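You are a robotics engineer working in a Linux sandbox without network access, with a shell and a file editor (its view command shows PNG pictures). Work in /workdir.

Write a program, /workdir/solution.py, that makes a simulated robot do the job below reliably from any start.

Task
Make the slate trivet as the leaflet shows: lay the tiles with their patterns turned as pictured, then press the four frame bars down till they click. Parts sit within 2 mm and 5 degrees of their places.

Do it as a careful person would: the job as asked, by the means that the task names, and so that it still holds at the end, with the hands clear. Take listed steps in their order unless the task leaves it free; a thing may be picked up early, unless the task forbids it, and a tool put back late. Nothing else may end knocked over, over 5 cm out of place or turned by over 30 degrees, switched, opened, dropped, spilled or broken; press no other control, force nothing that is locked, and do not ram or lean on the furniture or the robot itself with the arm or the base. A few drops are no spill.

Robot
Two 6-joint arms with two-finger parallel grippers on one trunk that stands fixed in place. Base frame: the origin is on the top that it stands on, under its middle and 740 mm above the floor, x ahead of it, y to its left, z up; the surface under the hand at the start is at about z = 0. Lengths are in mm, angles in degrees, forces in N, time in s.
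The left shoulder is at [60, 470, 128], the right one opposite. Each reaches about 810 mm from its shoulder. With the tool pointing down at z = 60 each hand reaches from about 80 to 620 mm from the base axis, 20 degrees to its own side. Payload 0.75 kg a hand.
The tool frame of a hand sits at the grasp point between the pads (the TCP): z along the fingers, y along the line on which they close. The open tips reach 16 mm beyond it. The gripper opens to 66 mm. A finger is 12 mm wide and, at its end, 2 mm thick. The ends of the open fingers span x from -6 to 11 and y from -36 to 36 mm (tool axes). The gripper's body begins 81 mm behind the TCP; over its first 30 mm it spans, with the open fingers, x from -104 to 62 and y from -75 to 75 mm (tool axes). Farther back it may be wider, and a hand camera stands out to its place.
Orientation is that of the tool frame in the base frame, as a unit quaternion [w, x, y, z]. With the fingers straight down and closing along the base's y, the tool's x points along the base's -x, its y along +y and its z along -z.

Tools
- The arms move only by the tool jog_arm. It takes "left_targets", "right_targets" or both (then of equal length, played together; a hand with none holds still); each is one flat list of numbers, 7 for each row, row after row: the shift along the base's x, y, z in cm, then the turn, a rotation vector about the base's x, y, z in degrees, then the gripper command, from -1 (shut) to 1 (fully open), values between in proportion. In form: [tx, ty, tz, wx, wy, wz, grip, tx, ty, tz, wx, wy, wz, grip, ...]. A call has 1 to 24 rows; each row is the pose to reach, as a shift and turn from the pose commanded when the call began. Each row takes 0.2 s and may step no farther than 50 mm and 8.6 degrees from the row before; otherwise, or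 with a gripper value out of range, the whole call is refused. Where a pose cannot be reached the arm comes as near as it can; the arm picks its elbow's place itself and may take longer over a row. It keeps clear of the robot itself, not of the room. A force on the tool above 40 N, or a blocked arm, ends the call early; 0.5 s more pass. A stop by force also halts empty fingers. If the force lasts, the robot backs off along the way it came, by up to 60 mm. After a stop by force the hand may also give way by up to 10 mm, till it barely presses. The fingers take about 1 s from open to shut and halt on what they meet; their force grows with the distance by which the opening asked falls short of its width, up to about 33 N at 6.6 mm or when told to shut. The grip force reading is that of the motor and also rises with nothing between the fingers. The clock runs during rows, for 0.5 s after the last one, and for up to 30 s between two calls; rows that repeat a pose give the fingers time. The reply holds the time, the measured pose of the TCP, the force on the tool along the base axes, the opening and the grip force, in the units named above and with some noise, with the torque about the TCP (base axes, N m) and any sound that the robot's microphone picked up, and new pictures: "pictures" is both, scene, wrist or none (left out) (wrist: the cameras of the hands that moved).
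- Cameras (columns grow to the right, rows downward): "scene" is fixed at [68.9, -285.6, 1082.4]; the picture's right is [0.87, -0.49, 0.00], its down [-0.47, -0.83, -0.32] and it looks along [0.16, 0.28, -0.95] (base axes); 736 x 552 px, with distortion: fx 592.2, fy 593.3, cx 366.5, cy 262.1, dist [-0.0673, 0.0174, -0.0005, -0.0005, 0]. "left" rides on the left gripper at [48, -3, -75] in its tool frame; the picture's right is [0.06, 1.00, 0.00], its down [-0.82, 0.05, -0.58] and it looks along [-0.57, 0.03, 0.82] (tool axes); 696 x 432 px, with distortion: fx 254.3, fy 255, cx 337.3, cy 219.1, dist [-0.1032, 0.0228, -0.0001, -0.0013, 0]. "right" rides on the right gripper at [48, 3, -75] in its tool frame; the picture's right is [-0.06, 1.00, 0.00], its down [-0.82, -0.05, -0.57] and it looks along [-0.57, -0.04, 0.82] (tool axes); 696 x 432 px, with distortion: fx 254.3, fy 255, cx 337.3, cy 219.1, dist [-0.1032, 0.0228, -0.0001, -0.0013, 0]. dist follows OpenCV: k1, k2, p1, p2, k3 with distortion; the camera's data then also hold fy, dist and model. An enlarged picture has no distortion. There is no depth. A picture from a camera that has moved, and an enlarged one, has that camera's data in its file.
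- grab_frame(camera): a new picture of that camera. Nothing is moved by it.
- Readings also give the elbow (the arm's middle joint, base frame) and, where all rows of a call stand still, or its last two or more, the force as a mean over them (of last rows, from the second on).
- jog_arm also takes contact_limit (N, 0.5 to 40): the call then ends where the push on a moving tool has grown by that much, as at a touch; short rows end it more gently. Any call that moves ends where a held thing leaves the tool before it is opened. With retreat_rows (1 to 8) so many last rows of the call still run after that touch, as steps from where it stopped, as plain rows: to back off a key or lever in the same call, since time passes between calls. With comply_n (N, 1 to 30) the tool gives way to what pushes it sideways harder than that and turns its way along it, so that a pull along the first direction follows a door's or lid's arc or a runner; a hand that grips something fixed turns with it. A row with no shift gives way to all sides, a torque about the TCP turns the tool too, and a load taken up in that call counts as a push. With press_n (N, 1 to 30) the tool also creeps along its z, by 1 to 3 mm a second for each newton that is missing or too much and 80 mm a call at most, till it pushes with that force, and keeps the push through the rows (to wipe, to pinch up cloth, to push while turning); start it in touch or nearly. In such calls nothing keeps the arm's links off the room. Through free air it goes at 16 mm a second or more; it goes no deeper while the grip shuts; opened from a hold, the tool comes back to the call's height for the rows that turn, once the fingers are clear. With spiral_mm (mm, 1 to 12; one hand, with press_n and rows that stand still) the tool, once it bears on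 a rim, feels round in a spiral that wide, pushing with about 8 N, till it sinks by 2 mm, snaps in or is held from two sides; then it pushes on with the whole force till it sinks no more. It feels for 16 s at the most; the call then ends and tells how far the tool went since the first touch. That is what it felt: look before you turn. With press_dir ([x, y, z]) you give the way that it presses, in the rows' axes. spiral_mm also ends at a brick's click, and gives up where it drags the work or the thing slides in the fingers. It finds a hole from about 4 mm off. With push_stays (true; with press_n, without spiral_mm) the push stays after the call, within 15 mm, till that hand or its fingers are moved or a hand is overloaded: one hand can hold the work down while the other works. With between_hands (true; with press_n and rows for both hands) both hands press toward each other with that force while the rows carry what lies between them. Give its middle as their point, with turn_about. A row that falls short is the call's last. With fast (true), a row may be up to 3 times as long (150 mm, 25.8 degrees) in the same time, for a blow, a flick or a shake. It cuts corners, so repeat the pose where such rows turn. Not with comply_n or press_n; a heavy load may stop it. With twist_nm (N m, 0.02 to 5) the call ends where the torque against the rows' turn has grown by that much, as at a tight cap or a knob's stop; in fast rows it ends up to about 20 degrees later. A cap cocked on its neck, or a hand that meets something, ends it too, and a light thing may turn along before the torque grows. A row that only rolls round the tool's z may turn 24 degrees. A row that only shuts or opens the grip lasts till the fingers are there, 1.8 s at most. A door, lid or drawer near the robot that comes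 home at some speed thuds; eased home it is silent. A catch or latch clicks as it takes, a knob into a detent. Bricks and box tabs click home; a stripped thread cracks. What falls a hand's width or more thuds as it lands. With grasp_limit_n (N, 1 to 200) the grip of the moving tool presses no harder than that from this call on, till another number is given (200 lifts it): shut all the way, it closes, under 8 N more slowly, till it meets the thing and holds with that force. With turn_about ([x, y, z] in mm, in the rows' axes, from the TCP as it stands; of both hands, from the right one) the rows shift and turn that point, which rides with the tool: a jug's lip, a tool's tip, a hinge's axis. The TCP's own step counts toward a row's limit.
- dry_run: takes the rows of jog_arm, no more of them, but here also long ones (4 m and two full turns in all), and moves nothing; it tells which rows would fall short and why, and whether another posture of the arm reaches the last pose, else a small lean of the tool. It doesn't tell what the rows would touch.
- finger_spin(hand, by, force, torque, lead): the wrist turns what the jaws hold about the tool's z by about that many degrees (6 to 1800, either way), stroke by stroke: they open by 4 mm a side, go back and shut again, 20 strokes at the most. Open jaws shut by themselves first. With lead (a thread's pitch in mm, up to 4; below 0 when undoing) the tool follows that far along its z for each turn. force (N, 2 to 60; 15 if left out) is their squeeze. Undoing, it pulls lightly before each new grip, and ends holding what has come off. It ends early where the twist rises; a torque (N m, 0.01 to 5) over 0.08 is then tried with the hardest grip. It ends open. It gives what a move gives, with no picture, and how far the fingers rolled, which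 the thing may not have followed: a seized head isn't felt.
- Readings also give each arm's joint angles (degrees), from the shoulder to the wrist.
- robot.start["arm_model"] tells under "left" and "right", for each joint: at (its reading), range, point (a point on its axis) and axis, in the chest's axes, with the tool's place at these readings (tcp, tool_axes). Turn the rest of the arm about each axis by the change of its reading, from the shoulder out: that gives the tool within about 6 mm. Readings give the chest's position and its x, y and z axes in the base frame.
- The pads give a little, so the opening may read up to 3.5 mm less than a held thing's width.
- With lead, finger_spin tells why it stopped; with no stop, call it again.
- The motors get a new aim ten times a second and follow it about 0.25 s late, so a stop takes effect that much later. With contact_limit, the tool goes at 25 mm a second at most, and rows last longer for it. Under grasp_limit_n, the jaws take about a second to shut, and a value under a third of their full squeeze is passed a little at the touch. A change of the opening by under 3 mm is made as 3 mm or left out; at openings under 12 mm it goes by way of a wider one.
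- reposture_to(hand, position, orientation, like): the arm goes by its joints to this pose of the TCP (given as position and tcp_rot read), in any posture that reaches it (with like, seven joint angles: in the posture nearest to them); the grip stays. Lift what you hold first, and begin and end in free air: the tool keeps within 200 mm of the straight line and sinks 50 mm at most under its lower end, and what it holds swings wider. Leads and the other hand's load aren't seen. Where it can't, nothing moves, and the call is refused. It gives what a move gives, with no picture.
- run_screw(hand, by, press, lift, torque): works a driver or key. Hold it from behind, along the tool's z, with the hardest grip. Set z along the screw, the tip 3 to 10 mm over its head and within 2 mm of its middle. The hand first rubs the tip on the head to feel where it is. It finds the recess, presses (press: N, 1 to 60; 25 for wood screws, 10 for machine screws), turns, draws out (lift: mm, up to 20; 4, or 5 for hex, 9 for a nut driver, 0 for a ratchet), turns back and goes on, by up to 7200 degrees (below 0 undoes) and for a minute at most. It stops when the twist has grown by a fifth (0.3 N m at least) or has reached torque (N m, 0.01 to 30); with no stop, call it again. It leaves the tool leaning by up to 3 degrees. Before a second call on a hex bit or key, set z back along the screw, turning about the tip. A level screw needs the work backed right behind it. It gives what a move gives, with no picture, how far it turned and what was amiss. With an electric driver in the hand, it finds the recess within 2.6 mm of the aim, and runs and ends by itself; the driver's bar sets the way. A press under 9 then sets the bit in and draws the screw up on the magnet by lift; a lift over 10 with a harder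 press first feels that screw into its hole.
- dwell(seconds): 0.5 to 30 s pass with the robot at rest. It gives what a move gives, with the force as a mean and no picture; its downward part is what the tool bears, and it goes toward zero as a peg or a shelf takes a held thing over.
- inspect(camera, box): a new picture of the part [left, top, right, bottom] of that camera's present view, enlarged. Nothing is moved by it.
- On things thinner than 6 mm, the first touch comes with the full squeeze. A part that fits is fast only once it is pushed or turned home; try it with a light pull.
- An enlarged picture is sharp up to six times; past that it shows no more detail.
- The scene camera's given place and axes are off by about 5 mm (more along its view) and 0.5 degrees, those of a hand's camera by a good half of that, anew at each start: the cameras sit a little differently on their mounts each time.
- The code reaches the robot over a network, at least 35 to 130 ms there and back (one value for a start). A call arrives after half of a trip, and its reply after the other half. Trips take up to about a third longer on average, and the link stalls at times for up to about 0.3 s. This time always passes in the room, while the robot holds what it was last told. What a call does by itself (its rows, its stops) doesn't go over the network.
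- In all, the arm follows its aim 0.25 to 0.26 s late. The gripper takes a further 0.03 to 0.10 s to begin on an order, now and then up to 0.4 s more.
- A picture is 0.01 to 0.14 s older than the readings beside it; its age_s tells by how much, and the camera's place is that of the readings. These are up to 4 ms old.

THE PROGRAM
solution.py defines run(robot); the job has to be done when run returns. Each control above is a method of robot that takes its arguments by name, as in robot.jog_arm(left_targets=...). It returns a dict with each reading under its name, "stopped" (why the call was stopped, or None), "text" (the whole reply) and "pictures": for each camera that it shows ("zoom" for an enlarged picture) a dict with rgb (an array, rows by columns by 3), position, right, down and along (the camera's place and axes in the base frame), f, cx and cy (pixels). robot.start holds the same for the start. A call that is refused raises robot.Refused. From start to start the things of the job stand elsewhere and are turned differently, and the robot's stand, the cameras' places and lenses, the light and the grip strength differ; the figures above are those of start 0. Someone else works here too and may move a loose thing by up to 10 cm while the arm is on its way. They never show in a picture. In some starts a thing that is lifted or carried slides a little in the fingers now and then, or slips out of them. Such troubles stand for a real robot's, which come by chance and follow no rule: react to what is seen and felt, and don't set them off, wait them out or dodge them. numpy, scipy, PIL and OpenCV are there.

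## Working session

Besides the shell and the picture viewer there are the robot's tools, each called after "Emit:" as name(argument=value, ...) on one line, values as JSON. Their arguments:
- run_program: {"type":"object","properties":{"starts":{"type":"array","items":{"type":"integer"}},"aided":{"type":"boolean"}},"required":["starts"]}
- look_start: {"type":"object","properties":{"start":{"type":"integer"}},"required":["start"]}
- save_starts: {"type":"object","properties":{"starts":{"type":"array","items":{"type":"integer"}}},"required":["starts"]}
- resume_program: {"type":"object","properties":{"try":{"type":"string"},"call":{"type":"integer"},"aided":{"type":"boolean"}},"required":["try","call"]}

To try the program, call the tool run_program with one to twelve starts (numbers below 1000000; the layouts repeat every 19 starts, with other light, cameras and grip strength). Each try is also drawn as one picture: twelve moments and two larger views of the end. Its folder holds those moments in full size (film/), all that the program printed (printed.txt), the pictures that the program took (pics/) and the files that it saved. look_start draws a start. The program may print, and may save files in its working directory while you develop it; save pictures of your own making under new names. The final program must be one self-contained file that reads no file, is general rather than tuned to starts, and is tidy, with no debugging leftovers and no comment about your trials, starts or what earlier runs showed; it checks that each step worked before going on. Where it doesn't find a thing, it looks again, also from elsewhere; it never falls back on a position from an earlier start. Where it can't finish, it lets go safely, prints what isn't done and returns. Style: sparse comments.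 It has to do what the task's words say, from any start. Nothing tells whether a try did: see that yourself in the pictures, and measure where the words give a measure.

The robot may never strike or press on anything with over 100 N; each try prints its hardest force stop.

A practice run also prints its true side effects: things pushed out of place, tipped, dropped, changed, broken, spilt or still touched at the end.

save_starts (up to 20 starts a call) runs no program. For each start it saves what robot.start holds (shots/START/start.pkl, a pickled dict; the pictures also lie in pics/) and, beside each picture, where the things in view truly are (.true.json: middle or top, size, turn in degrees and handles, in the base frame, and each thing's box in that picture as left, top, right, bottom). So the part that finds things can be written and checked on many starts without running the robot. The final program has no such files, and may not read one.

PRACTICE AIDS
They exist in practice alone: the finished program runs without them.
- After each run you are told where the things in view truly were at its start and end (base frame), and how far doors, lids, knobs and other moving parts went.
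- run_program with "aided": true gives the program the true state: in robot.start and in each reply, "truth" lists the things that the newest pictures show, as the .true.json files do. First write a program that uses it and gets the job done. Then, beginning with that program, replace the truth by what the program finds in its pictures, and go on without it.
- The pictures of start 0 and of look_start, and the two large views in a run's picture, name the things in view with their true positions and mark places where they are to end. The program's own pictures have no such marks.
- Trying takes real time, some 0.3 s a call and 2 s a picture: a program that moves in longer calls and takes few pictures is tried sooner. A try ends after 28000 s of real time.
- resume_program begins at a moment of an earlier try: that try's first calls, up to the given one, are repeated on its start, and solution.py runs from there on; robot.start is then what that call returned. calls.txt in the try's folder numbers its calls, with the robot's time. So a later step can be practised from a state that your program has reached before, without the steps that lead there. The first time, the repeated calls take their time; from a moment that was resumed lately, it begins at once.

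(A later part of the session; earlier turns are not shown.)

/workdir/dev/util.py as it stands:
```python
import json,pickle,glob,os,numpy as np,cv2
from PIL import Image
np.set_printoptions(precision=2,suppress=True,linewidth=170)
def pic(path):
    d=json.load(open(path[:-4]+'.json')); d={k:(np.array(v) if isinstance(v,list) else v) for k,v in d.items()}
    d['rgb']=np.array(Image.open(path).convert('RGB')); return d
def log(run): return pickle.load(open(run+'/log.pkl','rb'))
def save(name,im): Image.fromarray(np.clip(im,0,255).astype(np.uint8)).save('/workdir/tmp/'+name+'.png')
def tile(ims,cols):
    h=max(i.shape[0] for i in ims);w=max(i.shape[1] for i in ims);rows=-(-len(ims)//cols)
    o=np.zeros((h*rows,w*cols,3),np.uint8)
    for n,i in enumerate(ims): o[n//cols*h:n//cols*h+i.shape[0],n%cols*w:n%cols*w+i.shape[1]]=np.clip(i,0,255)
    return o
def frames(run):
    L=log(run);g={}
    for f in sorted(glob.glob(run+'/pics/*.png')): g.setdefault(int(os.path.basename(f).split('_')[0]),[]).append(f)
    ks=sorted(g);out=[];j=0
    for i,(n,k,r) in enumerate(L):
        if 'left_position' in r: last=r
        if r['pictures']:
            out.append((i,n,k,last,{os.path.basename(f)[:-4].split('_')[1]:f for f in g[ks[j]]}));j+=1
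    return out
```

```bash
cd /workdir/dev; cat p7.py | head -520
```

```text
# ---------------------------------------------------------------- the job

AHEAD, CLOSE = (180, 0, 516, 210), (150, 20, 530, 257)
WIDE, WIDEST = (110, 0, 570, 287), (70, 0, 610, 337)
QUARTERS = np.arange(0, 360, 90)
PATIENCE = 12

Plan = namedtuple("Plan", "cost part arm grasp opening place target")


def cheapest(plans):
    return sorted(plans, key=lambda plan: plan[0])


class Job:
    def __init__(self, robot):
        self.robot = robot
        self.arms = [Arm(robot, side) for side in ("left", "right")]
        self.places, self.parts, self.lost = leaflet(), [], []
        self.active, self.busy, self.held, self.in_hand = None, None, None, None
        self.failed, self.setbacks, self.surveys = [], Counter(), 0

    # ------------------------------------------------------------ getting about

    def others(self, part=None):
        return [other for other in self.parts if other is not part and other is not self.held]

    def nearest_arm(self, T):
        return min(self.arms, key=lambda arm: length(T[:3, 3] - arm.shoulder()) - 60 * (arm is self.active))

    def outline(self, arm, part=None, in_hand=None):
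        points = hand_points(arm.opening)
        if part is not None:
            points = np.vstack([points, apply(in_hand, filled(-part.size / 2, part.size / 2, 14))])
        return points

    def travel(self, arm, T, within=4.0):
        if self.active is not arm:
            self.park()
        self.active = arm
        points = self.outline(arm, self.held, self.in_hand)
        height = carrying_height(self.held, inv(self.in_hand)) if self.held else 50
        way = route(arm, arm.q, T, points, self.others(), height)
        if way is None:
            raise Trouble("there is no clear way")
        arm.follow(way)
        if length(gap(arm.hand(), T)[1]) > within:
            arm.go(T, within)

    def park(self):
        if self.active:
            self.travel(self.active, self.active.placed() @ self.active.rest, 25)
        self.active = None

    def pose_over(self, arm, spot, yaws):
        """The easiest pose with the fingertips at this spot on the trivet."""
        poses = []
        for yaw, pitch in itertools.product(yaws, (0, -10, 10, -20, 20)):
            T = pose(Z * yaw, spot) @ pose(Y * pitch)
            poses.append((strain(arm, T) + (pitch / 13) ** 2 + abs(wrap(yaw - heading(arm.hand()))) / 90, T))
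        for cost, T in cheapest(poses):
            if cost < np.inf and clearance(apply(shifted(z=14) @ T, hand_points(OPEN)), arm.placed(), []) > 2:
                return T
        raise Trouble("a spot on the base is out of reach")

    # ------------------------------------------------------------ looking

    def sight_base(self, arm, view, doubt=(0.5, 0.5, 0.5, 1.5, 1.5, 1.5), tries=100):
        """Fits the base in a hand's picture and learns from it; gives the base as the arm sees it."""
        boxes = [(inv(view.pose) @ part.T, part.size) for part in self.parts]
        laid = [part for part in self.parts if part.place]
        found = fit(view, inv(view.pose), lambda eye: trivet_edges(laid, eye), doubt,
                    arm.hand(view.q)[:3, 3], boxes, tries)
        if not arm.sightings:
            found = count_pockets(view, found)
        say("  base", round(found.support, 2), found.pieces, np.r_[gap(arm.hand(view.q), inv(found.T) @ inv(arm.eye))], found.spread)  # DEV
        if found.support < 0.7 or found.pieces < 11:
            return None
        arm.learn(view, found)
        return view.pose @ found.T

    def base_view(self, arm, view):
        """The view, placed by the base itself where that shows."""
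        base = self.sight_base(arm, view)
        if base is not None:
            view.pose = inv(base) @ view.pose
        return view

    def calibrate(self, arm):
        arm.sightings, arm.gain, views = [], np.ones(3), []
        for x, y, z, yaw, pitch in ((-25, 50, 120, 0, 0), (-50, 60, 150, 0, -10), (0, 90, 70, -90, -15),
                                    (-50, 40, 70, -170, 0), (-30, 50, 60, 20, 15), (-30, 80, 70, -130, -20),
                                    (-60, 90, 60, -30, -15), (-70, 70, 80, -60, 0)):
            T = pose(Z * yaw * arm.sign, (x, y * arm.sign, z)) @ pose(Y * pitch)
            if len(arm.sightings) < 5 and arm.solve(T) is not None:
                self.travel(arm, T, 10)
                view, doubt = arm.look(AHEAD), np.repeat((1.5, 5) if arm.sightings else (3.5, 12), 3)
                if self.sight_base(arm, view, doubt, 300 if arm.sightings else 900) is not None:
                    views.append(view)
        if len(views) < 3:
            return False
        arm.gain = white_balance(views)
        say("errors", arm.errors, arm.placed()[:3, 3], arm.gain)  # DEV
        return True

    def base_guesses(self):
        """Where the base may stand: by the scene camera first, then by the hands' cameras."""
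        yield spot_base(View(self.robot.grab_frame(camera="scene")["pictures"]["scene"]))
        yield spot_base(View(self.robot.start["pictures"]["scene"]))
        for arm, x in itertools.product(self.arms, (270, 220)):
            self.park()
            arm.go(arm.placed() @ shifted(x, arm.sign * 120, 330), 20)
            self.active, view = arm, arm.look()
            view.pose = view.given
            yield spot_base(view)

    def set_up(self):
        tag("finger")  # DEV
        for arm in self.arms:
            arm.set_grip(OPEN)
            for _ in range(4):
                if arm.find_fingers():
                    break
                arm.go(shifted(-15, arm.sign * 45, 0) @ arm.hand(), 10)
        tag("calib")  # DEV
        for arm in self.arms:
            arm.go(arm.placed() @ arm.rest, 25, step=35)
        for base in self.base_guesses():
            if base is not None:
                for arm in self.arms:
                    arm.stand, arm.errors = inv(base), 0 * arm.errors
                if all(self.calibrate(arm) for arm in self.arms):
                    if length(gap(*[arm.placed() for arm in self.arms])[1]) < 0.7 * PITCH:
                        return
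        raise Trouble("the base was not found")

    def lacking(self):
        return Counter(place.kind for place in self.places) - Counter(part.kind for part in self.parts)

    def survey(self):
        """Looks over the whole table, each time from elsewhere, for the parts that are not in place."""
        tag("survey")  # DEV
        views, (y, z) = [], ((240, 250), (190, 260), (290, 265))[self.surveys % 3]
        self.surveys += 1
        for arm in sorted(self.arms, key=lambda arm: arm is not self.active):
            arm.set_grip(OPEN)
            for x, pitch in ((220, 26), (235, 3), (315, 0), (350, -14)):
                self.travel(arm, arm.placed() @ pose(Y * pitch, (x, arm.sign * y, z)), 15)
                views += [arm.look((20, 0, 360, 212)), arm.look((320, 0, 660, 212))]
        earlier = [part for part in self.parts if not part.place]
        self.parts = [part for part in self.parts if part.place]
        self.parts += parts_in(views, arm.placed(), self.parts)
        for view in views:  # glare hides a part from one side only
            if self.lacking():
                more = parts_in([view], arm.placed(), self.parts)
                self.parts += [part for part in more if part.kind in self.lacking()]
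        for part in earlier:
            apart = all(box_distance(part.T[:3, 3], *other.box()) > 5 for other in self.parts)
            if apart and part.kind in self.lacking():
                self.parts.append(part)
        self.recall(earlier)
        say("survey", len(self.parts), self.lacking())  # DEV

    def recall(self, earlier):
        """Hands the grain of each bar as it was known on to the one found nearest to it."""
        pairs = [(length(old.T[:3, 3] - new.T[:3, 3]), old, new) for old in earlier + self.lost
                 for new in self.parts if new.kind == old.kind and not new.place]
        self.lost, matched = earlier + self.lost, []
        for _, old, new in cheapest(pairs):
            if old in self.lost and new not in matched:
                new.top = old.top
                self.lost.remove(old)
                matched.append(new)

    def look_over(self, arm, xy, height, yaws, box=WIDE):
        """A picture of xy from about above it, with the first of these headings that can be had."""
        arm.grip = OPEN
        for back, pitch, yaw in itertools.product((0, 40, 80), (0, -15), yaws):
            aim = pose(Z * yaw, (*xy, 0)) @ pose(Y * pitch) @ shifted(10 - 0.12 * height - back, 0, height)
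            if arm.solve(aim) is None or clearance(apply(aim, hand_points(OPEN)), arm.placed(), []) < 5:
                continue
            try:
                self.travel(arm, aim, 10)
            except Trouble:
                continue
            return arm.look(box)
        raise Trouble("there is no place to look from")

    def look_around(self, arm, kind, xy):
        """Looks from two sides for a part of this kind, near xy, that is not known yet."""
        tag("again")  # DEV
        for height, turn in ((150, 0), (210, 180)):
            yaws = [-arm.sign * (turn + more) for more in (0, 45, 90, -45)]
            view = self.look_over(arm, xy, height, yaws, WIDEST)
            found = [new for new in parts_in([view], arm.placed(), self.parts) if new.kind == kind]
            if not found and self.busy and (abs(xy) < BASE / 2 + 50).all():
                found = filter(None, [part_on_trivet(self.base_view(arm, view), kind, self.parts)])
            for new in sorted(found, key=lambda new: -new.score):
                say("found again", kind, new.T[:3, 3], new.T[:2, 3] - xy, round(lean(new.T)), round(new.score))  # DEV
                return new
        return None

    def find_again(self, arm, part):
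        self.parts.remove(part)
        self.lost.append(part)
        new = self.look_around(arm, part.kind, part.T[:2, 3])
        if new:
            part.T = new.T
            self.parts.append(self.lost.pop())

    def confirm(self, view, part, doubt):
        """Refines a part's pose from the view; False if it is not there."""
        found = measure(view, part.kind, part.T, doubt, self.others(part))
        say("  part", part.kind, round(found.support, 2), found.pieces, np.r_[gap(part.T, found.T)], found.spread)  # DEV
        named = found.support > 0.7 and found.pieces > 13 and recognise(view, part.kind, found.T)
        if named:
            part.kind, part.T = named
        return bool(named)

    # ------------------------------------------------------------ choosing

    def neighbours(self, place, direction):
        """Whether a laid tile adjoins the place on this side."""
        beside = place.T[:3, 3] + PITCH * direction
        return any(other.part and length(other.T[:3, 3] - beside) < 20 for other in self.places[:12])

    def holds(self, part):
        """Plans, as yet without a goal, for taking the part where it lies."""
        found, lying, others = [], resting(part), self.others(part)
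        for arm, (cost, grasp) in itertools.product(self.arms, grasps(part)):
            T = lying @ grasp
            if length(T[:3, 3] - arm.shoulder()) > 720 or strain(arm, T) == np.inf:
                continue
            cost += 0.5 * strain(arm, T) + 6 * sum(length(np.r_[gap(T, tried)]) < 25 for tried in self.failed)
            for spare, risk in ((11, 0), (6, 4)):
                opening = part.width(inv(grasp)) + spare
                room = min(clearance(apply(shifted(z=up) @ T, hand_points(opening)), arm.placed(), others)
                           for up in (0, 12, 55))
                if room > 1:
                    found.append(Plan(cost + risk + 1.5 * max(0, 4.2 - room), part, arm, grasp, opening, None, None))
                    break
        return cheapest(found)

    def fit_cost(self, arm, place, target, grasp):
        T = target @ grasp
        if place.kind in HOLES and abs(abs(grasp[0, 3]) - HOLES[place.kind]) > 5:
            return np.inf  # held elsewhere than at a hole, a bar pivots in the fingers when it meets the peg
        if lean(T) > 24 or strain(arm, T) == np.inf:
            return np.inf
        if clearance(apply(shifted(z=14) @ T, hand_points(54)), arm.placed(), []) < 2:
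            return np.inf
        cost = strain(arm, T) + 0.5 * (arm is not self.active)
        if place.kind not in HOLES:
            jaws = np.round(T[:3, 1])
            cost += (0, 3, 30)[self.neighbours(place, jaws) + self.neighbours(place, -jaws)]
            tips = apply(T, [Y * 26, Y * -26])
            cost += 2 * (length(tips[:, None, :2] - PEG_FEET[:, :2]).min() < 12)
        return cost

    def options(self, part):
        """Plans that bring the part straight to a free place."""
        found = []
        places = [place for place in self.places if place.kind == part.kind and not place.part
                  and all(other.place or place.distance(other) > 1 for other in self.others(part))]
        for hold, place in itertools.product(self.holds(part), places):
            for target in place.poses:
                way = length(target[:3, 3] - part.T[:3, 3]) / 250 + abs(wrap(heading(target) - heading(part.T))) / 300
                cost = hold.cost + way + self.fit_cost(hold.arm, place, target, hold.grasp)
                if cost < 40:
                    found.append(hold._replace(cost=cost, place=place, target=target))
        return cheapest(found)

    def free_spots(self, part):
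        """Poses on the mat, well apart, where the part can be put down; the roomy and near ones first."""
        spots, chosen = [], []
        for x, y, yaw in itertools.product(range(-150, 51, 20), range(-320, 321, 20), (0, 90)):
            T = pose(Z * yaw, (x, y, MAT_TOP + part.size[2] / 2))
            points = apply(T, filled(-part.size / 2, part.size / 2, 14))
            if (points[:, :2] > MAT[0] + 8).all() and (points[:, :2] < MAT[1] - 8).all():
                boxes = [(np.eye(4), (*(BASE + 16), 60))] + [other.box() for other in self.others(part)]
                room = min(box_distance(points, *box).min() for box in boxes)
                far = length(T[:3, 3] - (-100, 0, 0)) + length(T[:3, 3] - part.T[:3, 3])
                spots += [(far + 15 * max(0, 25 - room), T)] * int(room > 10)
        for _, T in cheapest(spots):
            if all(length(T[:3, 3] - other[:3, 3]) > 50 for other in chosen):
                chosen.append(T)
        return chosen

    def room_to_set(self, plan):
        """Whether the hand has room to put the part down on the mat and let it go."""
        rolled = bool(plan.part.roll())
        points = apply(plan.target @ plan.grasp, hand_points(plan.part.width(inv(plan.grasp)) + (3 if rolled else 9)))
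        return clearance(points + 2 * rolled * Z, plan.arm.placed(), self.others(plan.part)) > 2

    def detours(self, part, rolling):
        """Plans that put the part down on the mat, from where it can be brought straight to a place."""
        holds, found, now, tried = self.holds(part)[:20], [], part.T, 0
        spots = [spot for spot in self.free_spots(part) if rolling or length(gap(spot, now)[1]) > 60]
        for spot in spots if holds else ():
            plans = [hold._replace(target=setting_down(part, spot @ pose(Z * turn), hold.grasp, rolling))
                     for hold in holds for turn in QUARTERS[::1 + (part.kind in HOLES)]]
            plans = list(filter(self.room_to_set, plans))
            part.T = spot
            onward = self.options(part) if plans else []
            part.T, tried = now, tried + bool(plans)
            for plan in plans if onward else ():
                cost = 6 + onward[0].cost + plan.cost + abs(wrap(heading(plan.target) - heading(now))) / 200
                cost += strain(plan.arm, plan.target @ plan.grasp)
                found += [plan._replace(cost=cost)] * int(cost < np.inf)
            if len(found) > 60 or tried == 12:
                break
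        return cheapest(found)

    def passable(self, plan, start=None):
        points = self.outline(plan.arm, plan.part, inv(plan.grasp))
        start = plan.arm.solve(resting(plan.part) @ plan.grasp) if start is None else start
        end = shifted(z=28) @ plan.target @ plan.grasp
        height = carrying_height(plan.part, plan.grasp)
        return route(plan.arm, start, end, points, self.others(plan.part), height) is not None

    def choose(self, parts):
        """The best plan for one of these parts, or None."""
        plans = cheapest(plan for part in parts for plan in self.options(part)[:12])
        best = next(filter(self.passable, plans), None)
        if best is None or best.cost > 14:
            plans = [plan for part in parts for plan in self.detours(part, True)[:30]] + [best] * bool(best)
            best = next(filter(self.passable, cheapest(plans)), None)
        if best is None:  # a bar that cannot be rolled from where it lies is moved as it is first
            plans = [plan for part in parts if part.roll() for plan in self.detours(part, False)[:30]]
            best = next(filter(self.passable, cheapest(plans)), None)
        return best

    # ------------------------------------------------------------ taking and carrying

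    def spot_bar(self, arm, part):
        """Refines a bar's pose from above, and tells by its grain whether it has turned over."""
        yaws = sorted(heading(part.T) + QUARTERS[1::2], key=lambda yaw: abs(wrap(yaw + 40 * arm.sign)))
        view = self.look_over(arm, part.T[:2, 3], 105, yaws + [0, -90 * arm.sign], (130, 0, 550, 262))
        seen = identify(view, bar_guesses(part.T[:2, 3], heading(part.T), part.size[0]), self.others(part))
        if seen is None:
            return False
        if seen.kind != part.kind:
            part.kind, part.top = seen.kind, None
        if seen.roll():
            part.face, over = None, part.roll() % 180 and seen.T[:3, 2] @ part.T[:3, 2] < 0
        else:
            part.face = read_grain(view, seen)
            over = part.top is not None and likeness(part.face, part.top) < 0.87
            if part.top is not None: say("GRAIN", part.kind, likeness(part.face, part.top))  # DEV
        T = seen.T @ pose(X * 180 * over)
        part.T = min((T, T @ pose(Z * 180)), key=lambda T: length(gap(T, part.T)[0]))
        return True

    def pick(self, plan):
        """Takes the part; False if it has to be chosen anew because it is not as it was thought to be."""
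        tag("pick")  # DEV
        arm, part, grasp = plan.arm, plan.part, plan.grasp
        kind, before, width = part.kind, part.T, part.width(inv(grasp))
        up = unit((part.T @ grasp)[:3, 2] * 0.3 + Z * 0.7)
        arm.grip = OPEN
        self.failed.append(part.T @ grasp)
        if kind in HOLES:
            there = self.spot_bar(arm, part)
        else:
            self.travel(arm, shifted(*up * 45) @ part.T @ grasp)
            there = self.confirm(arm.look(CLOSE), part, (4, 4, 4, 4, 4, 3))
        if there:
            turn, shift = gap(before, part.T)
            if part.kind != kind or length(turn) > 12 or length(shift) > 15:
                self.failed.pop()
                return False
            arm.grip = plan.opening
            self.travel(arm, shifted(*up * 18) @ part.T @ grasp, 2.5 if plan.opening > width + 8 else 1.2)
            there = self.confirm(arm.look(CLOSE), part, (1, 0.4, 1, 1, 1, 0.6) if kind in HOLES else (1.5,) * 6)
        if not there:
            self.find_again(arm, part)
            return False
        T = part.T @ grasp
        arm.go(shifted(*up) @ T, (2, 2, 1.5), rounds=3, step=6)
        if abs(gap(arm.hand(), T)[1] @ up) > 0.9:
            arm.go(T, (2, 2, 0.9), rounds=3)
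        say("  grasp", np.r_[gap(T, arm.hand())], arm.force)  # DEV
        if length(gap(arm.hand(), T)[1]) > 4.5 or gap(T, arm.hand())[1] @ up > 3:
            raise Trouble("the fingers did not get down beside the part")
        arm.set_grip(width - 10)
        say("  width", arm.opening, np.r_[gap(T, arm.hand())], arm.force)  # DEV
        if not width - 5 < arm.opening < width + 1.5:
            raise Trouble("the part was not gripped")
        self.failed.pop()
        turn, shift = gap(inv(grasp), inv(arm.hand()) @ part.T)
        self.held, self.in_hand = part, about(inv(grasp)[:3, 3], turn * Y, shift * (X + Z)) @ inv(grasp)
        part.nudged, part.top = False, part.face if part.top is None else part.top
        return True

    def check_hold(self, arm, view):
        """Measures how the held part sits between the fingers, where it may have slid."""
        part, hand = self.held, arm.hand(view.q)
        into = inv(view.pose) @ hand
        for loose in (1, 3) if arm.opening > arm.grip + 3 else ():
            doubt = np.array([0.4, 4 * loose, 0.4, 3 * loose, 0.4, 1.5 * loose])
            if abs(self.in_hand[1, 0]) > 0.7:
                doubt = doubt[[1, 0, 2, 4, 3, 5]]
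            found = fit(view, into @ self.in_hand, lambda eye: part_edges(part.kind, eye), doubt,
                        inv(self.in_hand)[:3, 3])
            say("  hold", round(found.support, 2), found.pieces, np.r_[gap(self.in_hand, inv(into) @ found.T)], found.spread, arm.opening)  # DEV
            if found.support > 0.6:
                self.in_hand = inv(into) @ found.T
                part.T = hand @ self.in_hand
                return
        raise Trouble("the part is not in the hand as it should be")

    def aim_held(self, arm, box):
        """Measures the held part and the base in one picture; gives the base as the arm sees it."""
        view = arm.look(box)
        self.check_hold(arm, view)
        base = self.sight_base(arm, view)
        return np.eye(4) if base is None else base

    def let_go(self, arm, spare, aside=np.zeros(3)):
        """Opens the fingers a little and lifts them clear."""
        part, T = self.held, arm.hand()
        part.T = T @ self.in_hand
        self.held, arm.grip = None, part.width(self.in_hand) + spare
        arm.follow([arm.goal(shifted(*aside) @ T)] * 3)
        arm.go(shifted(*(aside + 14 * T[:3, 2])) @ T, 6, step=5)

    def put_down(self, arm, target):
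        """Sets the held part on the mat; a bar that is let go tipped rolls on by a quarter turn."""
        tag("down")  # DEV
        part, roll, T = self.held, self.held.roll(), target @ inv(self.in_hand)
        self.travel(arm, shifted(z=28) @ T)
        arm.go(shifted(z=6) @ T, 2, step=8)
        arm.push(shifted(z=-2) @ T, steps=5)
        arm.relax()
        say("  down", roll, np.r_[gap(T, arm.hand())], arm.force)  # DEV
        self.let_go(arm, 3 if roll else 9)
        part.T = pose(Z * heading(part.T), (*part.T[:2, 3], MAT_TOP)) @ pose(X * Part(part.kind, target).roll())
        part.T = resting(part)

    def drag(self, arm, spot, turn, shift, way, opening):
        """Sets the fingertips on a spot of a part and slides it, on past the goal along the way."""
        tag("nudge")  # DEV
        T = self.pose_over(arm, spot, QUARTERS)
        arm.grip = opening
        self.travel(arm, shifted(z=20) @ T)
        arm.go(shifted(z=9) @ T, 3)
        arm.push(shifted(z=-2) @ T, -3 * Z, 5)
        say("  touch", np.r_[gap(T, arm.hand())], arm.force, shift, way)  # DEV
        goal = about(spot, turn * Z, shift * (X + Y)) @ arm.hand()
        for force in (1, 3, 5):
            arm.push(shifted(*(2 * way - 3 * Z)) @ goal, force * way - 3 * Z, 3 + int(length(shift) / 4))
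            say("  drag", np.r_[gap(goal, arm.hand())], arm.force)  # DEV
            if gap(goal, arm.hand())[1] @ way > 0.8:
                break
        arm.relax()
        arm.go(shifted(z=14) @ arm.hand(), 6, step=5)

    def disturb(self, place):
        """Marks the tiles round a place, where the fingers have worked, to be checked again."""
        for other in self.places[:12]:
            if other.part and place.distance(other.part) < 5.3:
                other.checked = False

    # ------------------------------------------------------------ tiles

    def lay_tile(self, arm, place, target):
        """Sets the tile's leading corner into the pocket and slides it home against the ribs."""
        tag("lay")  # DEV
        part, base, inward = self.held, np.eye(4), np.zeros(3)
        for axis in (X, Y):
            ahead, behind = self.neighbours(place, axis), self.neighbours(place, -axis)
            if not (ahead and behind):
                inward += axis * (ahead - behind or -np.sign(target[:3, 3] @ axis) or 1)
        tilted = about(target[:3, 3] - Z * TILE[2] / 2, 2.5 * np.cross(Z, inward)) @ target

        def hand_at(shift):
            return base @ shifted(*shift) @ tilted @ inv(self.in_hand)

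        def off():
            return gap(base @ target, arm.hand() @ self.in_hand)[1]

        def report(name):  # DEV
            say("  " + name, np.r_[gap(base @ target, arm.hand() @ self.in_hand)], arm.force)  # DEV

        self.travel(arm, hand_at(30 * Z - 2.5 * inward))
        base = self.aim_held(arm, CLOSE)
        arm.go(hand_at(16 * Z - 2.5 * inward), 2, step=8)
        base = self.aim_held(arm, CLOSE)
        arm.go(hand_at(8 * Z - 2.2 * inward), (1.2, 1.2, 2), step=4)
        say("  inward", inward); report("above")  # DEV
        for depth in (1, 4, 7):
            arm.push(hand_at(-depth * Z - 2.2 * inward), steps=5)
            report("down")  # DEV
            if off()[2] < 3.8:
                break
        down = -(depth + 1) * Z
        arm.push(hand_at(down + 2 * inward))
        report("slid")  # DEV
        outward = unit(target[:3, 3] - arm.shoulder())
        for short, axis in itertools.product((0.3, 1.0), sorted((X, Y), key=lambda axis: abs(axis @ outward))):
            way = axis * (inward @ axis)
            for force in (2, 4, 6):
                if off() @ way > -short:
                    break
                arm.push(hand_at(off() * (X + Y - axis) + way + down), force * way)
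                report(f"slid {way[:2]} {force}")  # DEV
        arm.relax()
        report("relaxed")  # DEV
        jaws = arm.hand()[:3, 1]
        self.let_go(arm, 5, -1.5 * jaws * (jaws @ inward))
        part.T = target

    def seated(self, arm, part, place):
        """Measures a tile on the base from two sides, and tells whether it lies flat in its pocket."""
        tag("check")  # DEV
        arm.grip, top = OPEN, CORNERS[1::2] * TILE
        yaws, normal, right = QUARTERS, 0, 0
        for _ in range(2):
```

```bash
cd /workdir/dev; sed -n 520,800p p7.py
```

```text
        for _ in range(2):
            T = self.pose_over(arm, apply(part.T, Z * 10), yaws)
            self.travel(arm, shifted(z=30) @ T, 8)
            view = self.base_view(arm, arm.look(CLOSE))
            if not any(self.confirm(view, part, wider * np.array([2.5, 2.5, 2, 2, 2, 1.5])) for wider in (1, 2, 3)):
                raise Trouble("a laid tile is not to be seen")
            rays = unit(apply(part.T, top) - view.pose[:3, 3])
            across = np.eye(3) - rays[:, :, None] * rays[:, None]
            normal, right = normal + across, right + across @ view.pose[:3, 3]
            yaws = [yaw for yaw in yaws if abs(wrap(yaw - heading(T))) > 45]
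        corners = np.linalg.solve(normal, right[..., None])[..., 0]
        u, v = unit(top[:, :2].T @ corners)
        part.T = frame([u, v, np.cross(u, v)], corners.mean(0)) @ shifted(z=-TILE[2] / 2)
        turn, shift = gap(place.nearest(part.T), part.T)
        heights = apply(part.T, top)[:, 2] - TILE[2]
        say("SEAT", part.kind, place.T[:2, 3], turn, shift, heights)  # DEV
        framed = any(other.part for other in self.places[12:])  # a bar's edges beside a tile mimic a tilt
        tilted = np.ptp(heights) > 1.9 and not (framed and heights.mean() < 0.9)
        if tilted or heights.mean() > 1.3 or abs(shift[:2]).max() > 1.5 or abs(turn[2]) > 3:
            return False
        part.T = shifted(*np.clip(shift, -0.8, 0.8) * (X + Y)) @ place.nearest(part.T) @ pose(Z * turn[2])
        return True

    def seat_tile(self, arm, part, place):
        """Slides the tile until it drops into its pocket; False if that is to be judged among its neighbours."""
        for tried in range(5):
            if self.seated(arm, part, place):
                return True
            turn, shift = gap(part.T, place.nearest(part.T))
            if not place.has_about(part):
                break
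            unfinished = any(not other.part for other in self.places[:12] if other is not place)
            if tried > 1 and abs(shift[:2]).max() < 1 and unfinished:
                part.T = place.nearest(part.T)
                return False
            downhill = part.T[:3, 2] / np.sin(np.radians(3.6))
            self.disturb(place)
            self.drag(arm, apply(part.T, Z * TILE[2] / 2), turn, shift, unit((shift + downhill) * (X + Y)), 16)
            part.T = place.nearest(part.T)
        raise Trouble("a tile does not settle in its pocket")

    # ------------------------------------------------------------ bars

    def lay_bar(self, arm, place, target):
        """Tips the bar, threads the hole between the fingers on to its peg, and lowers the other end."""
        tag("lay")  # DEV
        part, span = self.held, 2 * HOLES[place.kind]
        hole = np.sign(inv(self.in_hand)[0, 3]) * X * span / 2 - Z * part.size[2] / 2
        peg, base = apply(target, hole), np.eye(4)
        tipped = np.degrees(10 / span) * unit(np.cross(Z, peg - target[:3, 3]))

        def hand_at(shift, turn=tipped):
            return base @ about(peg, turn, shift) @ target @ inv(self.in_hand)

        def off():
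            return apply(inv(base) @ arm.hand() @ self.in_hand, hole) - peg

        self.travel(arm, hand_at(36 * Z))
        self.check_hold(arm, arm.look(WIDE))
        for _ in range(4):
            arm.go(hand_at(25 * Z), 3, step=8)
            base = self.aim_held(arm, WIDE)
            arm.push(hand_at(20 * Z))
            for height in (16.5, 13.5, 13):
                if height > 13 or length(off()[:2]) > 1:
                    arm.ease(hand_at(height * Z))
            say("  over", off(), arm.force, apply(self.in_hand, hole))  # DEV
            arm.feel()
            self.check_hold(arm, arm.look(WIDE))
            say("  threaded", off(), arm.force)  # DEV
            if off()[2] < 9 and length(off()[:2]) < 5:
                break
            arm.go(shifted(z=22 - off()[2]) @ arm.hand(), 6, step=5)
        else:
            raise Trouble("a bar does not go on to its peg")
        at, swings = off() * (X + Y) + 4 * Z, np.degrees(2.2 / span) * np.array([0, 0, 1, 1, -1, -1, 1, 1, -1, -1, 0])
        arm.follow([arm.goal(hand_at(at, share * tipped + swing * Z))
                    for share, swing in zip(np.linspace(0.75, 0, len(swings)), swings)], touching=True)
        say("  level", np.r_[gap(base @ target, arm.hand() @ self.in_hand)], arm.force)  # DEV
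        arm.relax()
        jaws = arm.hand()[:3, 1]
        self.let_go(arm, 5, jaws * np.sign(jaws @ target[:3, 3]))
        part.T = shifted(z=3) @ target

    def hole_errors(self, arm, part, place):
        """Looks how far each hole of a bar on the base is from being home on its peg."""
        tag("check")  # DEV
        now = heading(arm.hand())
        yaws = sorted(heading(place.T) + QUARTERS[1::2], key=lambda yaw: abs(wrap(yaw - now)))
        view = self.base_view(arm, self.look_over(arm, place.T[:2, 3], 85, yaws + [now]))
        if not self.confirm(view, part, (3, 2, 1, 2, 2, 4)):
            raise Trouble("a laid bar is not to be seen")
        holes = np.array([X, -X]) * HOLES[part.kind]
        say("PEGS", part.kind, (apply(part.T, holes) - apply(place.nearest(part.T), holes)).ravel())  # DEV
        return apply(part.T, holes) - apply(place.nearest(part.T), holes)

    def press_bar(self, arm, place, along):
        """Presses on the bar with the shut fingers, harder each time; tells whether it clicked."""
        tag("press")  # DEV
        T = self.pose_over(arm, apply(place.T, (along, 0, SIZES[place.kind][2] / 2)), QUARTERS)
        arm.grip = 0
        self.travel(arm, shifted(z=22) @ T)
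        arm.go(shifted(z=10) @ T, 2)
        arm.sounds["snap"] = arm.sounds["click"] = 0
        for force in (2, 6, 10, 13, 16, 19, 22, 25):
            arm.push(T, -Z * force)
            clicked = arm.sounds["snap"] + arm.sounds["click"] > 0
            say("  press", force, np.r_[gap(T, arm.hand())], arm.force, clicked)  # DEV
            if clicked and force > 2 or length(arm.force) > 30 or length(gap(T, arm.hand())[1][:2]) > 6:
                break
        arm.relax()
        arm.go(shifted(z=22) @ T, 8)
        return clicked

    def seat_bar(self, arm, part, place):
        """Slides an end that rests on its peg into line, then presses the bar home; tells whether it clicked."""
        spots, clicked = [0.0, 0.8, -0.8, 0.0], False
        for _ in range(9):
            off = self.hole_errors(arm, part, place)
            threaded = (off[:, 2] < 6.5) & (length(off[:, :2]) < 2.5)
            if not (threaded.any() and place.has_about(part)):
                break
            if not threaded.all():
                end = threaded.argmin()
                spot = apply(part.T, ((1 - 2 * end) * (HOLES[part.kind] - 10), 0, part.size[2] / 2))
                self.drag(arm, spot, 0, -off[end], unit(-off[end] * (X + Y)), 0)
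                part.T = shifted(z=4) @ place.nearest(part.T)
            elif spots and not clicked:
                clicked = self.press_bar(arm, place, spots.pop(0) * HOLES[part.kind])
            else:
                part.T = place.nearest(part.T)
                return clicked
        raise Trouble("a bar is not on its pegs")

    # ------------------------------------------------------------ the whole

    def settle(self, arm, part, place):
        """Sees a part that lies at its place right home."""
        self.busy, part.nudged = part, True
        part.place = place.part = None
        place.checked = (self.seat_bar if part.kind in HOLES else self.seat_tile)(arm, part, place)
        part.place, place.part = place, part

    def step(self, kind):
        """Brings one part of this kind nearer to its place."""
        loose = [part for part in self.parts if part.kind == kind and not part.place]
        if not loose:
            return self.search(kind)
        for part, place in itertools.product(loose, self.places):
            if not place.part and place.has_about(part) and not (part.nudged and self.choose([part])):
                return self.settle(self.nearest_arm(place.T), part, place)
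        astray = [part for part in loose if (abs(part.T[:2, 3]) < BASE / 2).all()]
        plan = astray and self.choose(astray) or self.choose(loose)
        if plan is None:
            self.survey()
            raise Trouble(f"no {kind} piece can be reached")
        say("TAKE", kind, plan.arm.side, round(plan.cost, 1), plan.part.T[:3, 3], round(lean(plan.part.T)), "grasp", turn_of(plan.grasp), plan.grasp[:3, 3], plan.opening, "to", plan.target[:3, 3], bool(plan.place))  # DEV
        self.busy = plan.part
        if not self.pick(plan):
            self.setbacks[kind] += 0.3
        elif plan.place is None:
            self.setbacks[kind] += 0.3
            self.put_down(plan.arm, plan.target)
        else:
            self.disturb(plan.place)
            (self.lay_bar if kind in HOLES else self.lay_tile)(plan.arm, plan.place, plan.target)
            self.settle(plan.arm, plan.part, plan.place)

    def search(self, kind):
        self.setbacks[kind] += 1.5
        self.survey()
        if all(part.place for part in self.parts if part.kind == kind):
            self.busy = True
            earlier = [part for part in self.parts if not part.place]
            self.parts += filter(None, [self.look_around(self.active, kind, np.zeros(2))])
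            self.recall(earlier)

    def free_hand(self):
        """Gets the working hand empty and up, putting down on the mat what it still holds."""
        tag("recover")  # DEV
        arm, part = self.active, self.held
        arm.relax()
        if part and arm.opening > arm.grip + 3:
            grasp = inv(self.in_hand)
            targets = [setting_down(part, spot @ pose(Z * turn), grasp, False)
                       for spot in self.free_spots(part) for turn in (0, 180)]
            for target in sorted(targets, key=lambda T: length(np.r_[gap(T @ grasp, arm.hand())])):
                plan = Plan(strain(arm, target @ grasp), part, arm, grasp, 0, None, target)
                if plan.cost < 10 and self.room_to_set(plan) and self.passable(plan, arm.q):
                    return self.put_down(arm, target)
        if part:
            part.T, self.held = arm.hand() @ self.in_hand, None
        if arm.hand()[2, 3] < 30:
            arm.set_grip(arm.opening + 5)
            arm.go(shifted(z=32 - arm.hand()[2, 3]) @ arm.hand(), 8, step=8)

    def recover(self):
        """Frees the hand after a mishap and looks where the part has got to."""
        if self.active:
            self.free_hand()
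            if self.busy in self.parts and not self.busy.place:
                self.find_again(self.active, self.busy)

    def attempt(self, action, *arguments):
        try:
            action(*arguments)
            return True
        except (Trouble, self.robot.Refused) as trouble:
            print(f"Setback: {trouble}.")
            say("TROUBLE", trouble)  # DEV
            return False

    def next_action(self):
        """The tiles, a look at those that may have been disturbed, the bars, and such a look again."""
        if sum(arm.sounds.pop("pop", 0) for arm in self.arms):  # a bar has sprung loose
            for place in self.places[12:]:
                if place.part:
                    place.part.place = place.part = None
        kinds = [place.kind for place in self.places if not place.part and self.setbacks[place.kind] < PATIENCE]
        tiles = [kind for kind in kinds if kind not in HOLES]
        astray = [part for part in self.parts if not part.place and part.kind in kinds]
        doubtful = [place for place in self.places[:12] if place.part and not place.checked
                    and all(place.distance(part) > 15 for part in astray)]
        if doubtful and not tiles and not (kinds and any(place.part for place in self.places[12:])):
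            hand = (self.active or self.arms[0]).hand()
            place = min(doubtful, key=lambda place: length(gap(place.T, hand)[1]))
            return place.kind, self.settle, self.nearest_arm(place.T), place.part, place
        if kinds:
            kind = min(tiles or kinds, key=lambda kind: self.setbacks[kind] > PATIENCE / 2)
            return kind, self.step, kind
        return None

    def work(self):
        if self.attempt(self.set_up):
            self.attempt(self.survey)
            for kind, *action in itertools.islice(iter(self.next_action, None), 200):
                self.busy = None
                if not self.attempt(*action):
                    self.setbacks[kind] += 1
                    any(self.attempt(self.recover) for _ in range(3))
        self.attempt(self.park)
        for place in self.places:
            if not (place.part and place.checked):
                name = f"{place.kind} {'bar' if place.kind in HOLES else 'tile'}"
                print(f"Not done: the {name} at {place.T[:2, 3]} is not known to be home.")
        say("END")  # DEV


def run(robot):
    Job(robot).work()
```

```bash
cd /workdir/dev; cat p4.py; cat lib.py; cat mk.sh; cat wrap.py; cat res.py; ls /workdir; ls /workdir/runs 2>/dev/null | tail -30
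```

```text
# ---------------------------------------------------------------- the arms

class Trouble(Exception):
    """A step did not work out as it should."""


JOINTS = [0, 1, 3, 4, 5, 6]
PLAY = np.array([0.12, 0.6, 0.35, 0.15, 0.2, 0.15])
STIFFNESS = np.array([1.0, 3.5, 2.5, 1.5, 2.5, 1.0])  # N m per degree
TIP = shifted(3.5, 0, 16) @ pose((0, 180, 0))
OPEN = 66.0
# Spread of an arm's unknowns: joint zeros, sag, hand mount, and the robot's pose in the world.
ARM_DOUBT = np.r_[[2.5] * 6, 0.3, 0.3, [0.4] * 3, [1.0] * 3, 0.05, 0.05, 2.0, 30, 30, 1.0]


class Arm:
    """One arm, moved in the world frame through a model that its camera keeps calibrated."""

    def __init__(self, robot, side):
        self.robot, self.side = robot, side
        self.sign = 1 if side == "left" else -1
        model = robot.start["arm_model"][side]
        chest = np.array(robot.start["chest position"])
        self.zero = np.array(model["at"], float)[JOINTS]
        self.limits = np.array(model["range"], float)[JOINTS]
        self.pivots = np.array(model["point"])[JOINTS] + chest
        self.axes = unit(np.array(model["axis"])[JOINTS])
        self.tool = frame(model["tool_axes"], model["tcp"] + chest)
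        self.stand, self.errors, self.sightings = np.eye(4), np.zeros(len(ARM_DOUBT)), []
        self.rest, self.sounds, self.strains = shifted(270, self.sign * 430, 220), Counter(), {}
        self.read(robot.start)
        self.aim, self.slack, self.bias, self.grip = self.q, np.zeros(6), np.zeros(6), OPEN
        self.mount = inv(self.chain(self.q)[0]) @ View(robot.start["pictures"][side]).given
        self.eye, self.gain = inv(TIP) @ self.mount, np.ones(3)

    def chain(self, q):
        """The tool's pose and each joint's pivot and axis, in the robot's frame."""
        T, pivots, axes = np.eye(4), [], []
        for pivot, axis, angle in zip(self.pivots, self.axes, q - self.zero):
            pivots.append(apply(T, pivot))
            axes.append(T[:3, :3] @ axis)
            link = pose(axis * angle)
            link[:3, 3] = pivot - link[:3, :3] @ pivot
            T = T @ link
        return T @ self.tool, np.array(pivots), np.array(axes)

    def jacobian(self, q):
        T, pivots, axes = self.chain(q)
        return T, np.vstack([axes.T, np.radians(np.cross(axes, T[:3, 3] - pivots)).T])

    def placed(self, errors=None):
        """The robot's frame in the world."""
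        errors = self.errors if errors is None else errors
        return pose(errors[14:17], errors[17:]) @ self.stand

    def shoulder(self):
        return apply(self.placed(), self.pivots[1])

    def hand(self, q=None, errors=None):
        q = self.q if q is None else q
        errors = self.errors if errors is None else errors
        upper, fore = np.sin(np.radians(q[1] + 11)), np.cos(np.radians(q[1] + q[2] - 90))
        true = q + errors[:6] + np.r_[0, errors[6] * (upper + fore), errors[7] * fore, 0, 0, 0]
        return self.placed(errors) @ self.chain(true)[0] @ TIP @ pose(errors[8:11], errors[11:14])

    def joints_for(self, tool, q):
        """The joint readings, near q, at which the robot reports this tool pose."""
        for _ in range(4):
            T, J = self.jacobian(q)
            J = J / np.repeat([0.06, 0.04], 3)[:, None]
            miss = np.r_[gap(T, tool)] / np.repeat([0.06, 0.04], 3)
            q = q + np.linalg.solve(J.T @ J + 10 * np.eye(6), J.T @ miss)
        return q

    def read(self, reply):
        w, *xyz = reply[self.side + "_tcp_rot"]
        tool = frame(Rotation.from_quat([*xyz, w]).as_matrix().T, reply[self.side + "_position"])
        self.q = self.joints_for(tool, np.array(reply[self.side + "_joint angles"], float)[JOINTS])
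        self.opening = reply[self.side + "_grip_width"]
        self.force = np.array(reply[self.side + "_force"])
        self.sounds.update(sound for sound in ("snap", "click", "pop") if sound in str(reply.get("heard")))

    def solve(self, T, q=None):
        """Joints that put the hand at T, or None if it is out of reach."""
        robot = self.placed()
        if q is None:
            out = apply(inv(robot), apply(T, 200 * Z)) - self.pivots[1]
            bearing = -self.sign * np.degrees(np.arctan2(out[1], out[0]))
            q = np.array([bearing, 20, 80, 0, 80, wrap(bearing + self.sign * heading(T))])
        for _ in range(25):
            turn, shift = gap(self.hand(q), T)
            if length(turn) < 0.01 and length(shift) < 0.03:
                inside = (q > self.limits[:, 0] + 6) & (q < self.limits[:, 1] - 6)
                return q if inside.all() and q[2] > 30 else None
            J = self.jacobian(q + self.errors[:6])[1]
            tip = robot[:3, :3].T @ (shift + np.cross(np.radians(turn), T[:3, :3] @ TIP[:3, 3]))
            step = np.linalg.solve(J.T @ J + 1e-3 * np.eye(6), J.T @ np.r_[turn @ robot[:3, :3], tip])
            q = q + step * min(1, 20 / abs(step).max())
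        return None

    def line(self, start, end, step=25.0):
        """Joints along the straight way between two postures."""
        a, b = self.hand(start)[:3, 3], self.hand(end)[:3, 3]
        count = int(max(length(b - a) / step, abs(end - start).max() / 6)) + 1
        way = []
        for t in np.arange(1, count) / count:
            q = start + t * (end - start)
            T = self.hand(q)
            T[:3, 3] = a + t * (b - a)
            straight = self.solve(T, q)
            way.append(q if straight is None else straight)
        return way + [end]

    def send(self, aims):
        """Commands these joints, a row or more each."""
        rows, last = [], self.aim
        for aim in aims:
            turn, shift = gap(self.chain(last)[0], self.chain(aim)[0])
            count = int(max(length(turn) / 8, length(shift) / 45)) + 1
            rows += list(np.linspace(last, aim, count + 1)[1:])
            last = aim
        for first in range(0, len(rows), 20):
            start, targets = self.chain(self.aim)[0], []
            for aim in rows[first:first + 20]:
                turn, shift = gap(start, self.chain(aim)[0])
                targets += [*(shift / 10), *turn, self.grip / 33 - 1]
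            reply = self.robot.jog_arm(**{self.side + "_targets": [float(v) for v in targets]})
            self.aim = aim
            self.read(reply)
            if reply["stopped"]:
                self.aim, self.slack, self.bias = self.q, np.zeros(6), np.zeros(6)
                raise Trouble(f"the {self.side} arm was stopped: {reply['stopped']}")

    def follow(self, way, touching=False):
        """Runs through these joints, leading each by its friction. In free air it ends unloaded."""
        last, aims = self.aim - self.bias - self.slack if touching else self.q, []
        if not touching:
            self.bias = self.aim - self.q - self.slack
        for q in way:
            self.slack = np.clip(self.slack + 4 * (q - last), -PLAY, PLAY)
            aims.append(q + self.bias + self.slack)
            last = q
        aims += [aims[-1]] * 2
        if not touching:
            aims.append(aims[-1] - self.slack)
            self.slack = np.zeros(6)
        self.send(aims)
        if not touching:
            self.bias = self.aim - self.q

    def goal(self, T):
        q = self.solve(T, self.q)
        q = self.solve(T) if q is None else q
        if q is None:
            raise Trouble("a pose is out of reach")
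        return q

    def go(self, T, within=3.0, rounds=4, step=20.0):
        """Moves the hand straight to T and corrects until it is within so many mm (or mm per axis)."""
        goal = self.goal(T)
        for _ in range(rounds):
            self.follow(self.line(self.q, goal, step))
            turn, shift = gap(self.hand(), T)
            if (abs(shift) < within).all() and length(turn) < 0.7 * np.max(within) or length(self.force) > 7.5:
                break

    def push(self, T, force=(0, 0, 0), steps=3):
        """Aims at T against what the hand touches, and so far past it that the soft joints give this force."""
        goal, last = self.goal(T), self.aim - self.bias - self.slack
        _, pivots, axes = self.chain(goal)
        into = inv(self.placed())
        torques = np.cross(axes, apply(into, T[:3, 3]) - pivots) @ into[:3, :3] @ force / 1000
        self.follow(np.linspace(last, goal + torques / STIFFNESS, steps + 1)[1:], touching=True)

    def ease(self, T):
        """Moves on to T, making up for the error so far, and leaves the joints loaded as they are."""
        self.bias = self.aim - self.q - self.slack
        self.push(T)

    def feel(self):
        """Presses down lightly and feels round in a spiral until the held part sinks."""
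        rows = {self.side + "_targets": [0, 0, 0, 0, 0, 0, self.grip / 33 - 1] * 6}
        self.read(self.robot.jog_arm(**rows, press_n=2, press_dir=[0, 0, -1], spiral_mm=4))
        self.aim, self.slack, self.bias = self.q, np.zeros(6), np.zeros(6)

    def relax(self):
        self.slack = np.zeros(6)
        self.send(np.linspace(self.aim, self.q + self.bias, 3)[1:])

    def set_grip(self, opening):
        self.grip = float(np.clip(opening, 0, OPEN))
        self.send([self.aim] * 3)

    def look(self, box=None):
        """A picture from the hand's camera; its `pose` is the camera's place in the world."""
        if box is None:
            picture = self.robot.grab_frame(camera=self.side)["pictures"][self.side]
        else:
            picture = self.robot.inspect(camera=self.side, box=[int(v) for v in box])["pictures"]["zoom"]
        view = View(picture)
        self.q = view.q = self.joints_for(view.given @ inv(self.mount), self.q)
        view.pose, view.gain = self.hand() @ self.eye, self.gain
        for finger in finger_shapes(self.opening):
            view.cover(apply(inv(self.eye), finger), 0.012 * view.focal[0])
        return view

    def find_fingers(self):
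        """Measures where the camera really sits from the open fingertips."""
        view = self.look((200, 110, 480, 284))
        view.clear[:] = 1
        found = fit(view, inv(self.mount) @ TIP, lambda eye: finger_edges(self.opening),
                    [0.3, 0.3, 0.3, 3.5, 3.5, 3.5], tries=600)
        say("fingers", self.side, found.support, inv(found.T)[:3, 3])  # DEV
        if found.support > 0.85:
            self.eye = inv(found.T)
        return found.support > 0.85

    def learn(self, view, base):
        """Refines the arm's model from a fit of the base in one of its pictures."""
        self.sightings = self.sightings[:4] + self.sightings[4:][-9:]
        noise = np.hypot(base.spread / 2, np.repeat([0.12, 0.35], 3))
        self.sightings.append((view.q, inv(base.T) @ inv(self.eye), noise))

        def misses(errors):
            return np.concatenate([np.r_[gap(self.hand(q, errors), seen)] / noise
                                   for q, seen, noise in self.sightings])

        for _ in range(3 if len(self.sightings) < 5 else 1):
            miss = misses(self.errors)
            J = np.stack([misses(self.errors + d) - miss for d in np.diag(ARM_DOUBT * 1e-3)], 1) / 1e-3
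            weight = 1 / (1 + (miss / 3) ** 2) if len(self.sightings) > 4 else np.ones(len(miss))
            self.errors = self.errors - ARM_DOUBT * np.linalg.solve(
                (J.T * weight) @ J + np.eye(J.shape[1]), (J.T * weight) @ miss + self.errors / ARM_DOUBT)
        view.pose, self.strains = self.hand(view.q) @ self.eye, {}
from util import *
for f in ('p1','p2','p3','p4','p5','p6','p7','state'):
    if os.path.exists(f'/workdir/dev/{f}.py'): exec(compile(open(f'/workdir/dev/{f}.py').read(),f+'.py','exec'))
def show(v,f,rgb=None):
    a=np.clip(v.rgb,0,255).astype(np.uint8).copy() if rgb is None else rgb
    if not hasattr(f,'dbg'): return a
    pieces,near=f.dbg[0],f.dbg[6]
    for uv,n in zip(v.pixels(apply(f.T,pieces[:,:3])),near):
        cv2.circle(a,(int(uv[0]*16),int(uv[1]*16)),20,(0,0,255) if n>.15 else (255,0,0),-1,cv2.LINE_AA,4)
    return a
class Fake:
    def __init__(s,i): s.start=pickle.load(open(f'/workdir/shots/{i}/start.pkl','rb'))
def truth(i):
    t={}
    for f in glob.glob(f'/workdir/shots/{i%19}/pics/*.true.json'):
        for a in json.load(open(f))['things']: t[(a['name'],tuple(a['centre']))]=a
    return list(t.values())
def views(run,want=None):
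    run=run if os.path.isdir(run) else glob.glob(f'/workdir/runs/{int(run):03d}_*')[0]
    F={f[0]:f for f in frames(run)};out=[]
    for n in pickle.load(open(run+'/notes.pkl','rb')):
        if not isinstance(n,dict) or 'index' not in n: continue
        tag=n['tag'][0] if isinstance(n['tag'],tuple) else n['tag']
        if want and tag not in want: continue
        f=F[n['index']];v=View(pic(list(f[4].values())[0]));v.pose=n['pose'];v.q=n['q'];v.n=n;v.gain=n.get('gain',v.gain);v.file=list(f[4].values())[0]
        for g in finger_shapes(n['opening']): v.cover(apply(inv(n['eye']),g),0.012*v.focal[0])
        out.append(v)
    return out
def half(a,k=2): return cv2.resize(np.clip(a,0,255).astype(np.uint8),None,fx=1/k,fy=1/k,interpolation=cv2.INTER_AREA)
NAMES={'corner tile':'corner','rust tile':'rust','gray tile':'gray','half sun tile':'sun','long frame bar':'long','short frame bar':'short'}
def say(*a): print(*a)
def tag(t): pass
cd /workdir/dev; cat p1.py p2.py p3.py p4.py p5.py p6.py p7.py logw.py state.py $@ wrap.py > ../solution.py; python3 -m py_compile ../solution.py

np.set_printoptions(precision=2,suppress=True,linewidth=170)
_look=Arm.look
def _look2(self,*a,**k):
    v=_look(self,*a,**k);rb=self.robot;v.index=len(rb.log)-1
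    rb.notes.append(dict(index=v.index,side=self.side,pose=v.pose.copy(),eye=self.eye.copy(),opening=self.opening,q=v.q,tag=getattr(rb,'tag',None) if 'tag' in rb.__dict__ else None,placed=self.placed(),gain=self.gain))
    return v
Arm.look=_look2
def run(robot):
    global RB
    RB=rb=Log(robot)
    try:
        if 'RESUME' in globals():
            import base64
            rb.base=RESUME_CALL
            rb.job=j=set_state(pickle.loads(base64.b64decode(RESUME)),rb)
            if 'experiment' in globals(): experiment(j)
            else:
                j.set_up=lambda:None
                first=[1];sv=j.survey
                def survey(*a,**k):
                    if first: first.pop()
                    else: sv(*a,**k)
                j.survey=survey
                j.work()
        else:
            rb.job=j=Job(rb)
            if 'experiment' in globals(): experiment(j)
            else: j.work()
    finally: rb.save()
def say(*a):
    with open('say.txt','a') as f: print(f"[{len(RB.log)-1+RB.base}]",*a,file=f)
def tag(t): RB.tag=t
import sys,glob,pickle,base64
d='/workdir/runs/'+sys.argv[1];s=pickle.load(open(d+'/states.pkl','rb'))[int(sys.argv[2])]
open('/workdir/dev/R.py','w').write(f'\nRESUME_CALL={sys.argv[2]}\nRESUME={base64.b64encode(pickle.dumps(s))!r}\n');print(d)
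__pycache__
dev
pics
runs
shots
solution.py
start0
tmp
028_start50
028_start51
029_start76
029_start77
029_start78
029_start79
029_start80
029_start82
029_start83
029_start86
029_start88
029_start89
029_start91
029_start92
030_start91
031_start100
031_start101
031_start102
031_start103
031_start104
031_start105
031_start91
031_start95
031_start96
031_start97
031_start98
031_start99
032_start101
032_start96
032_start98
```

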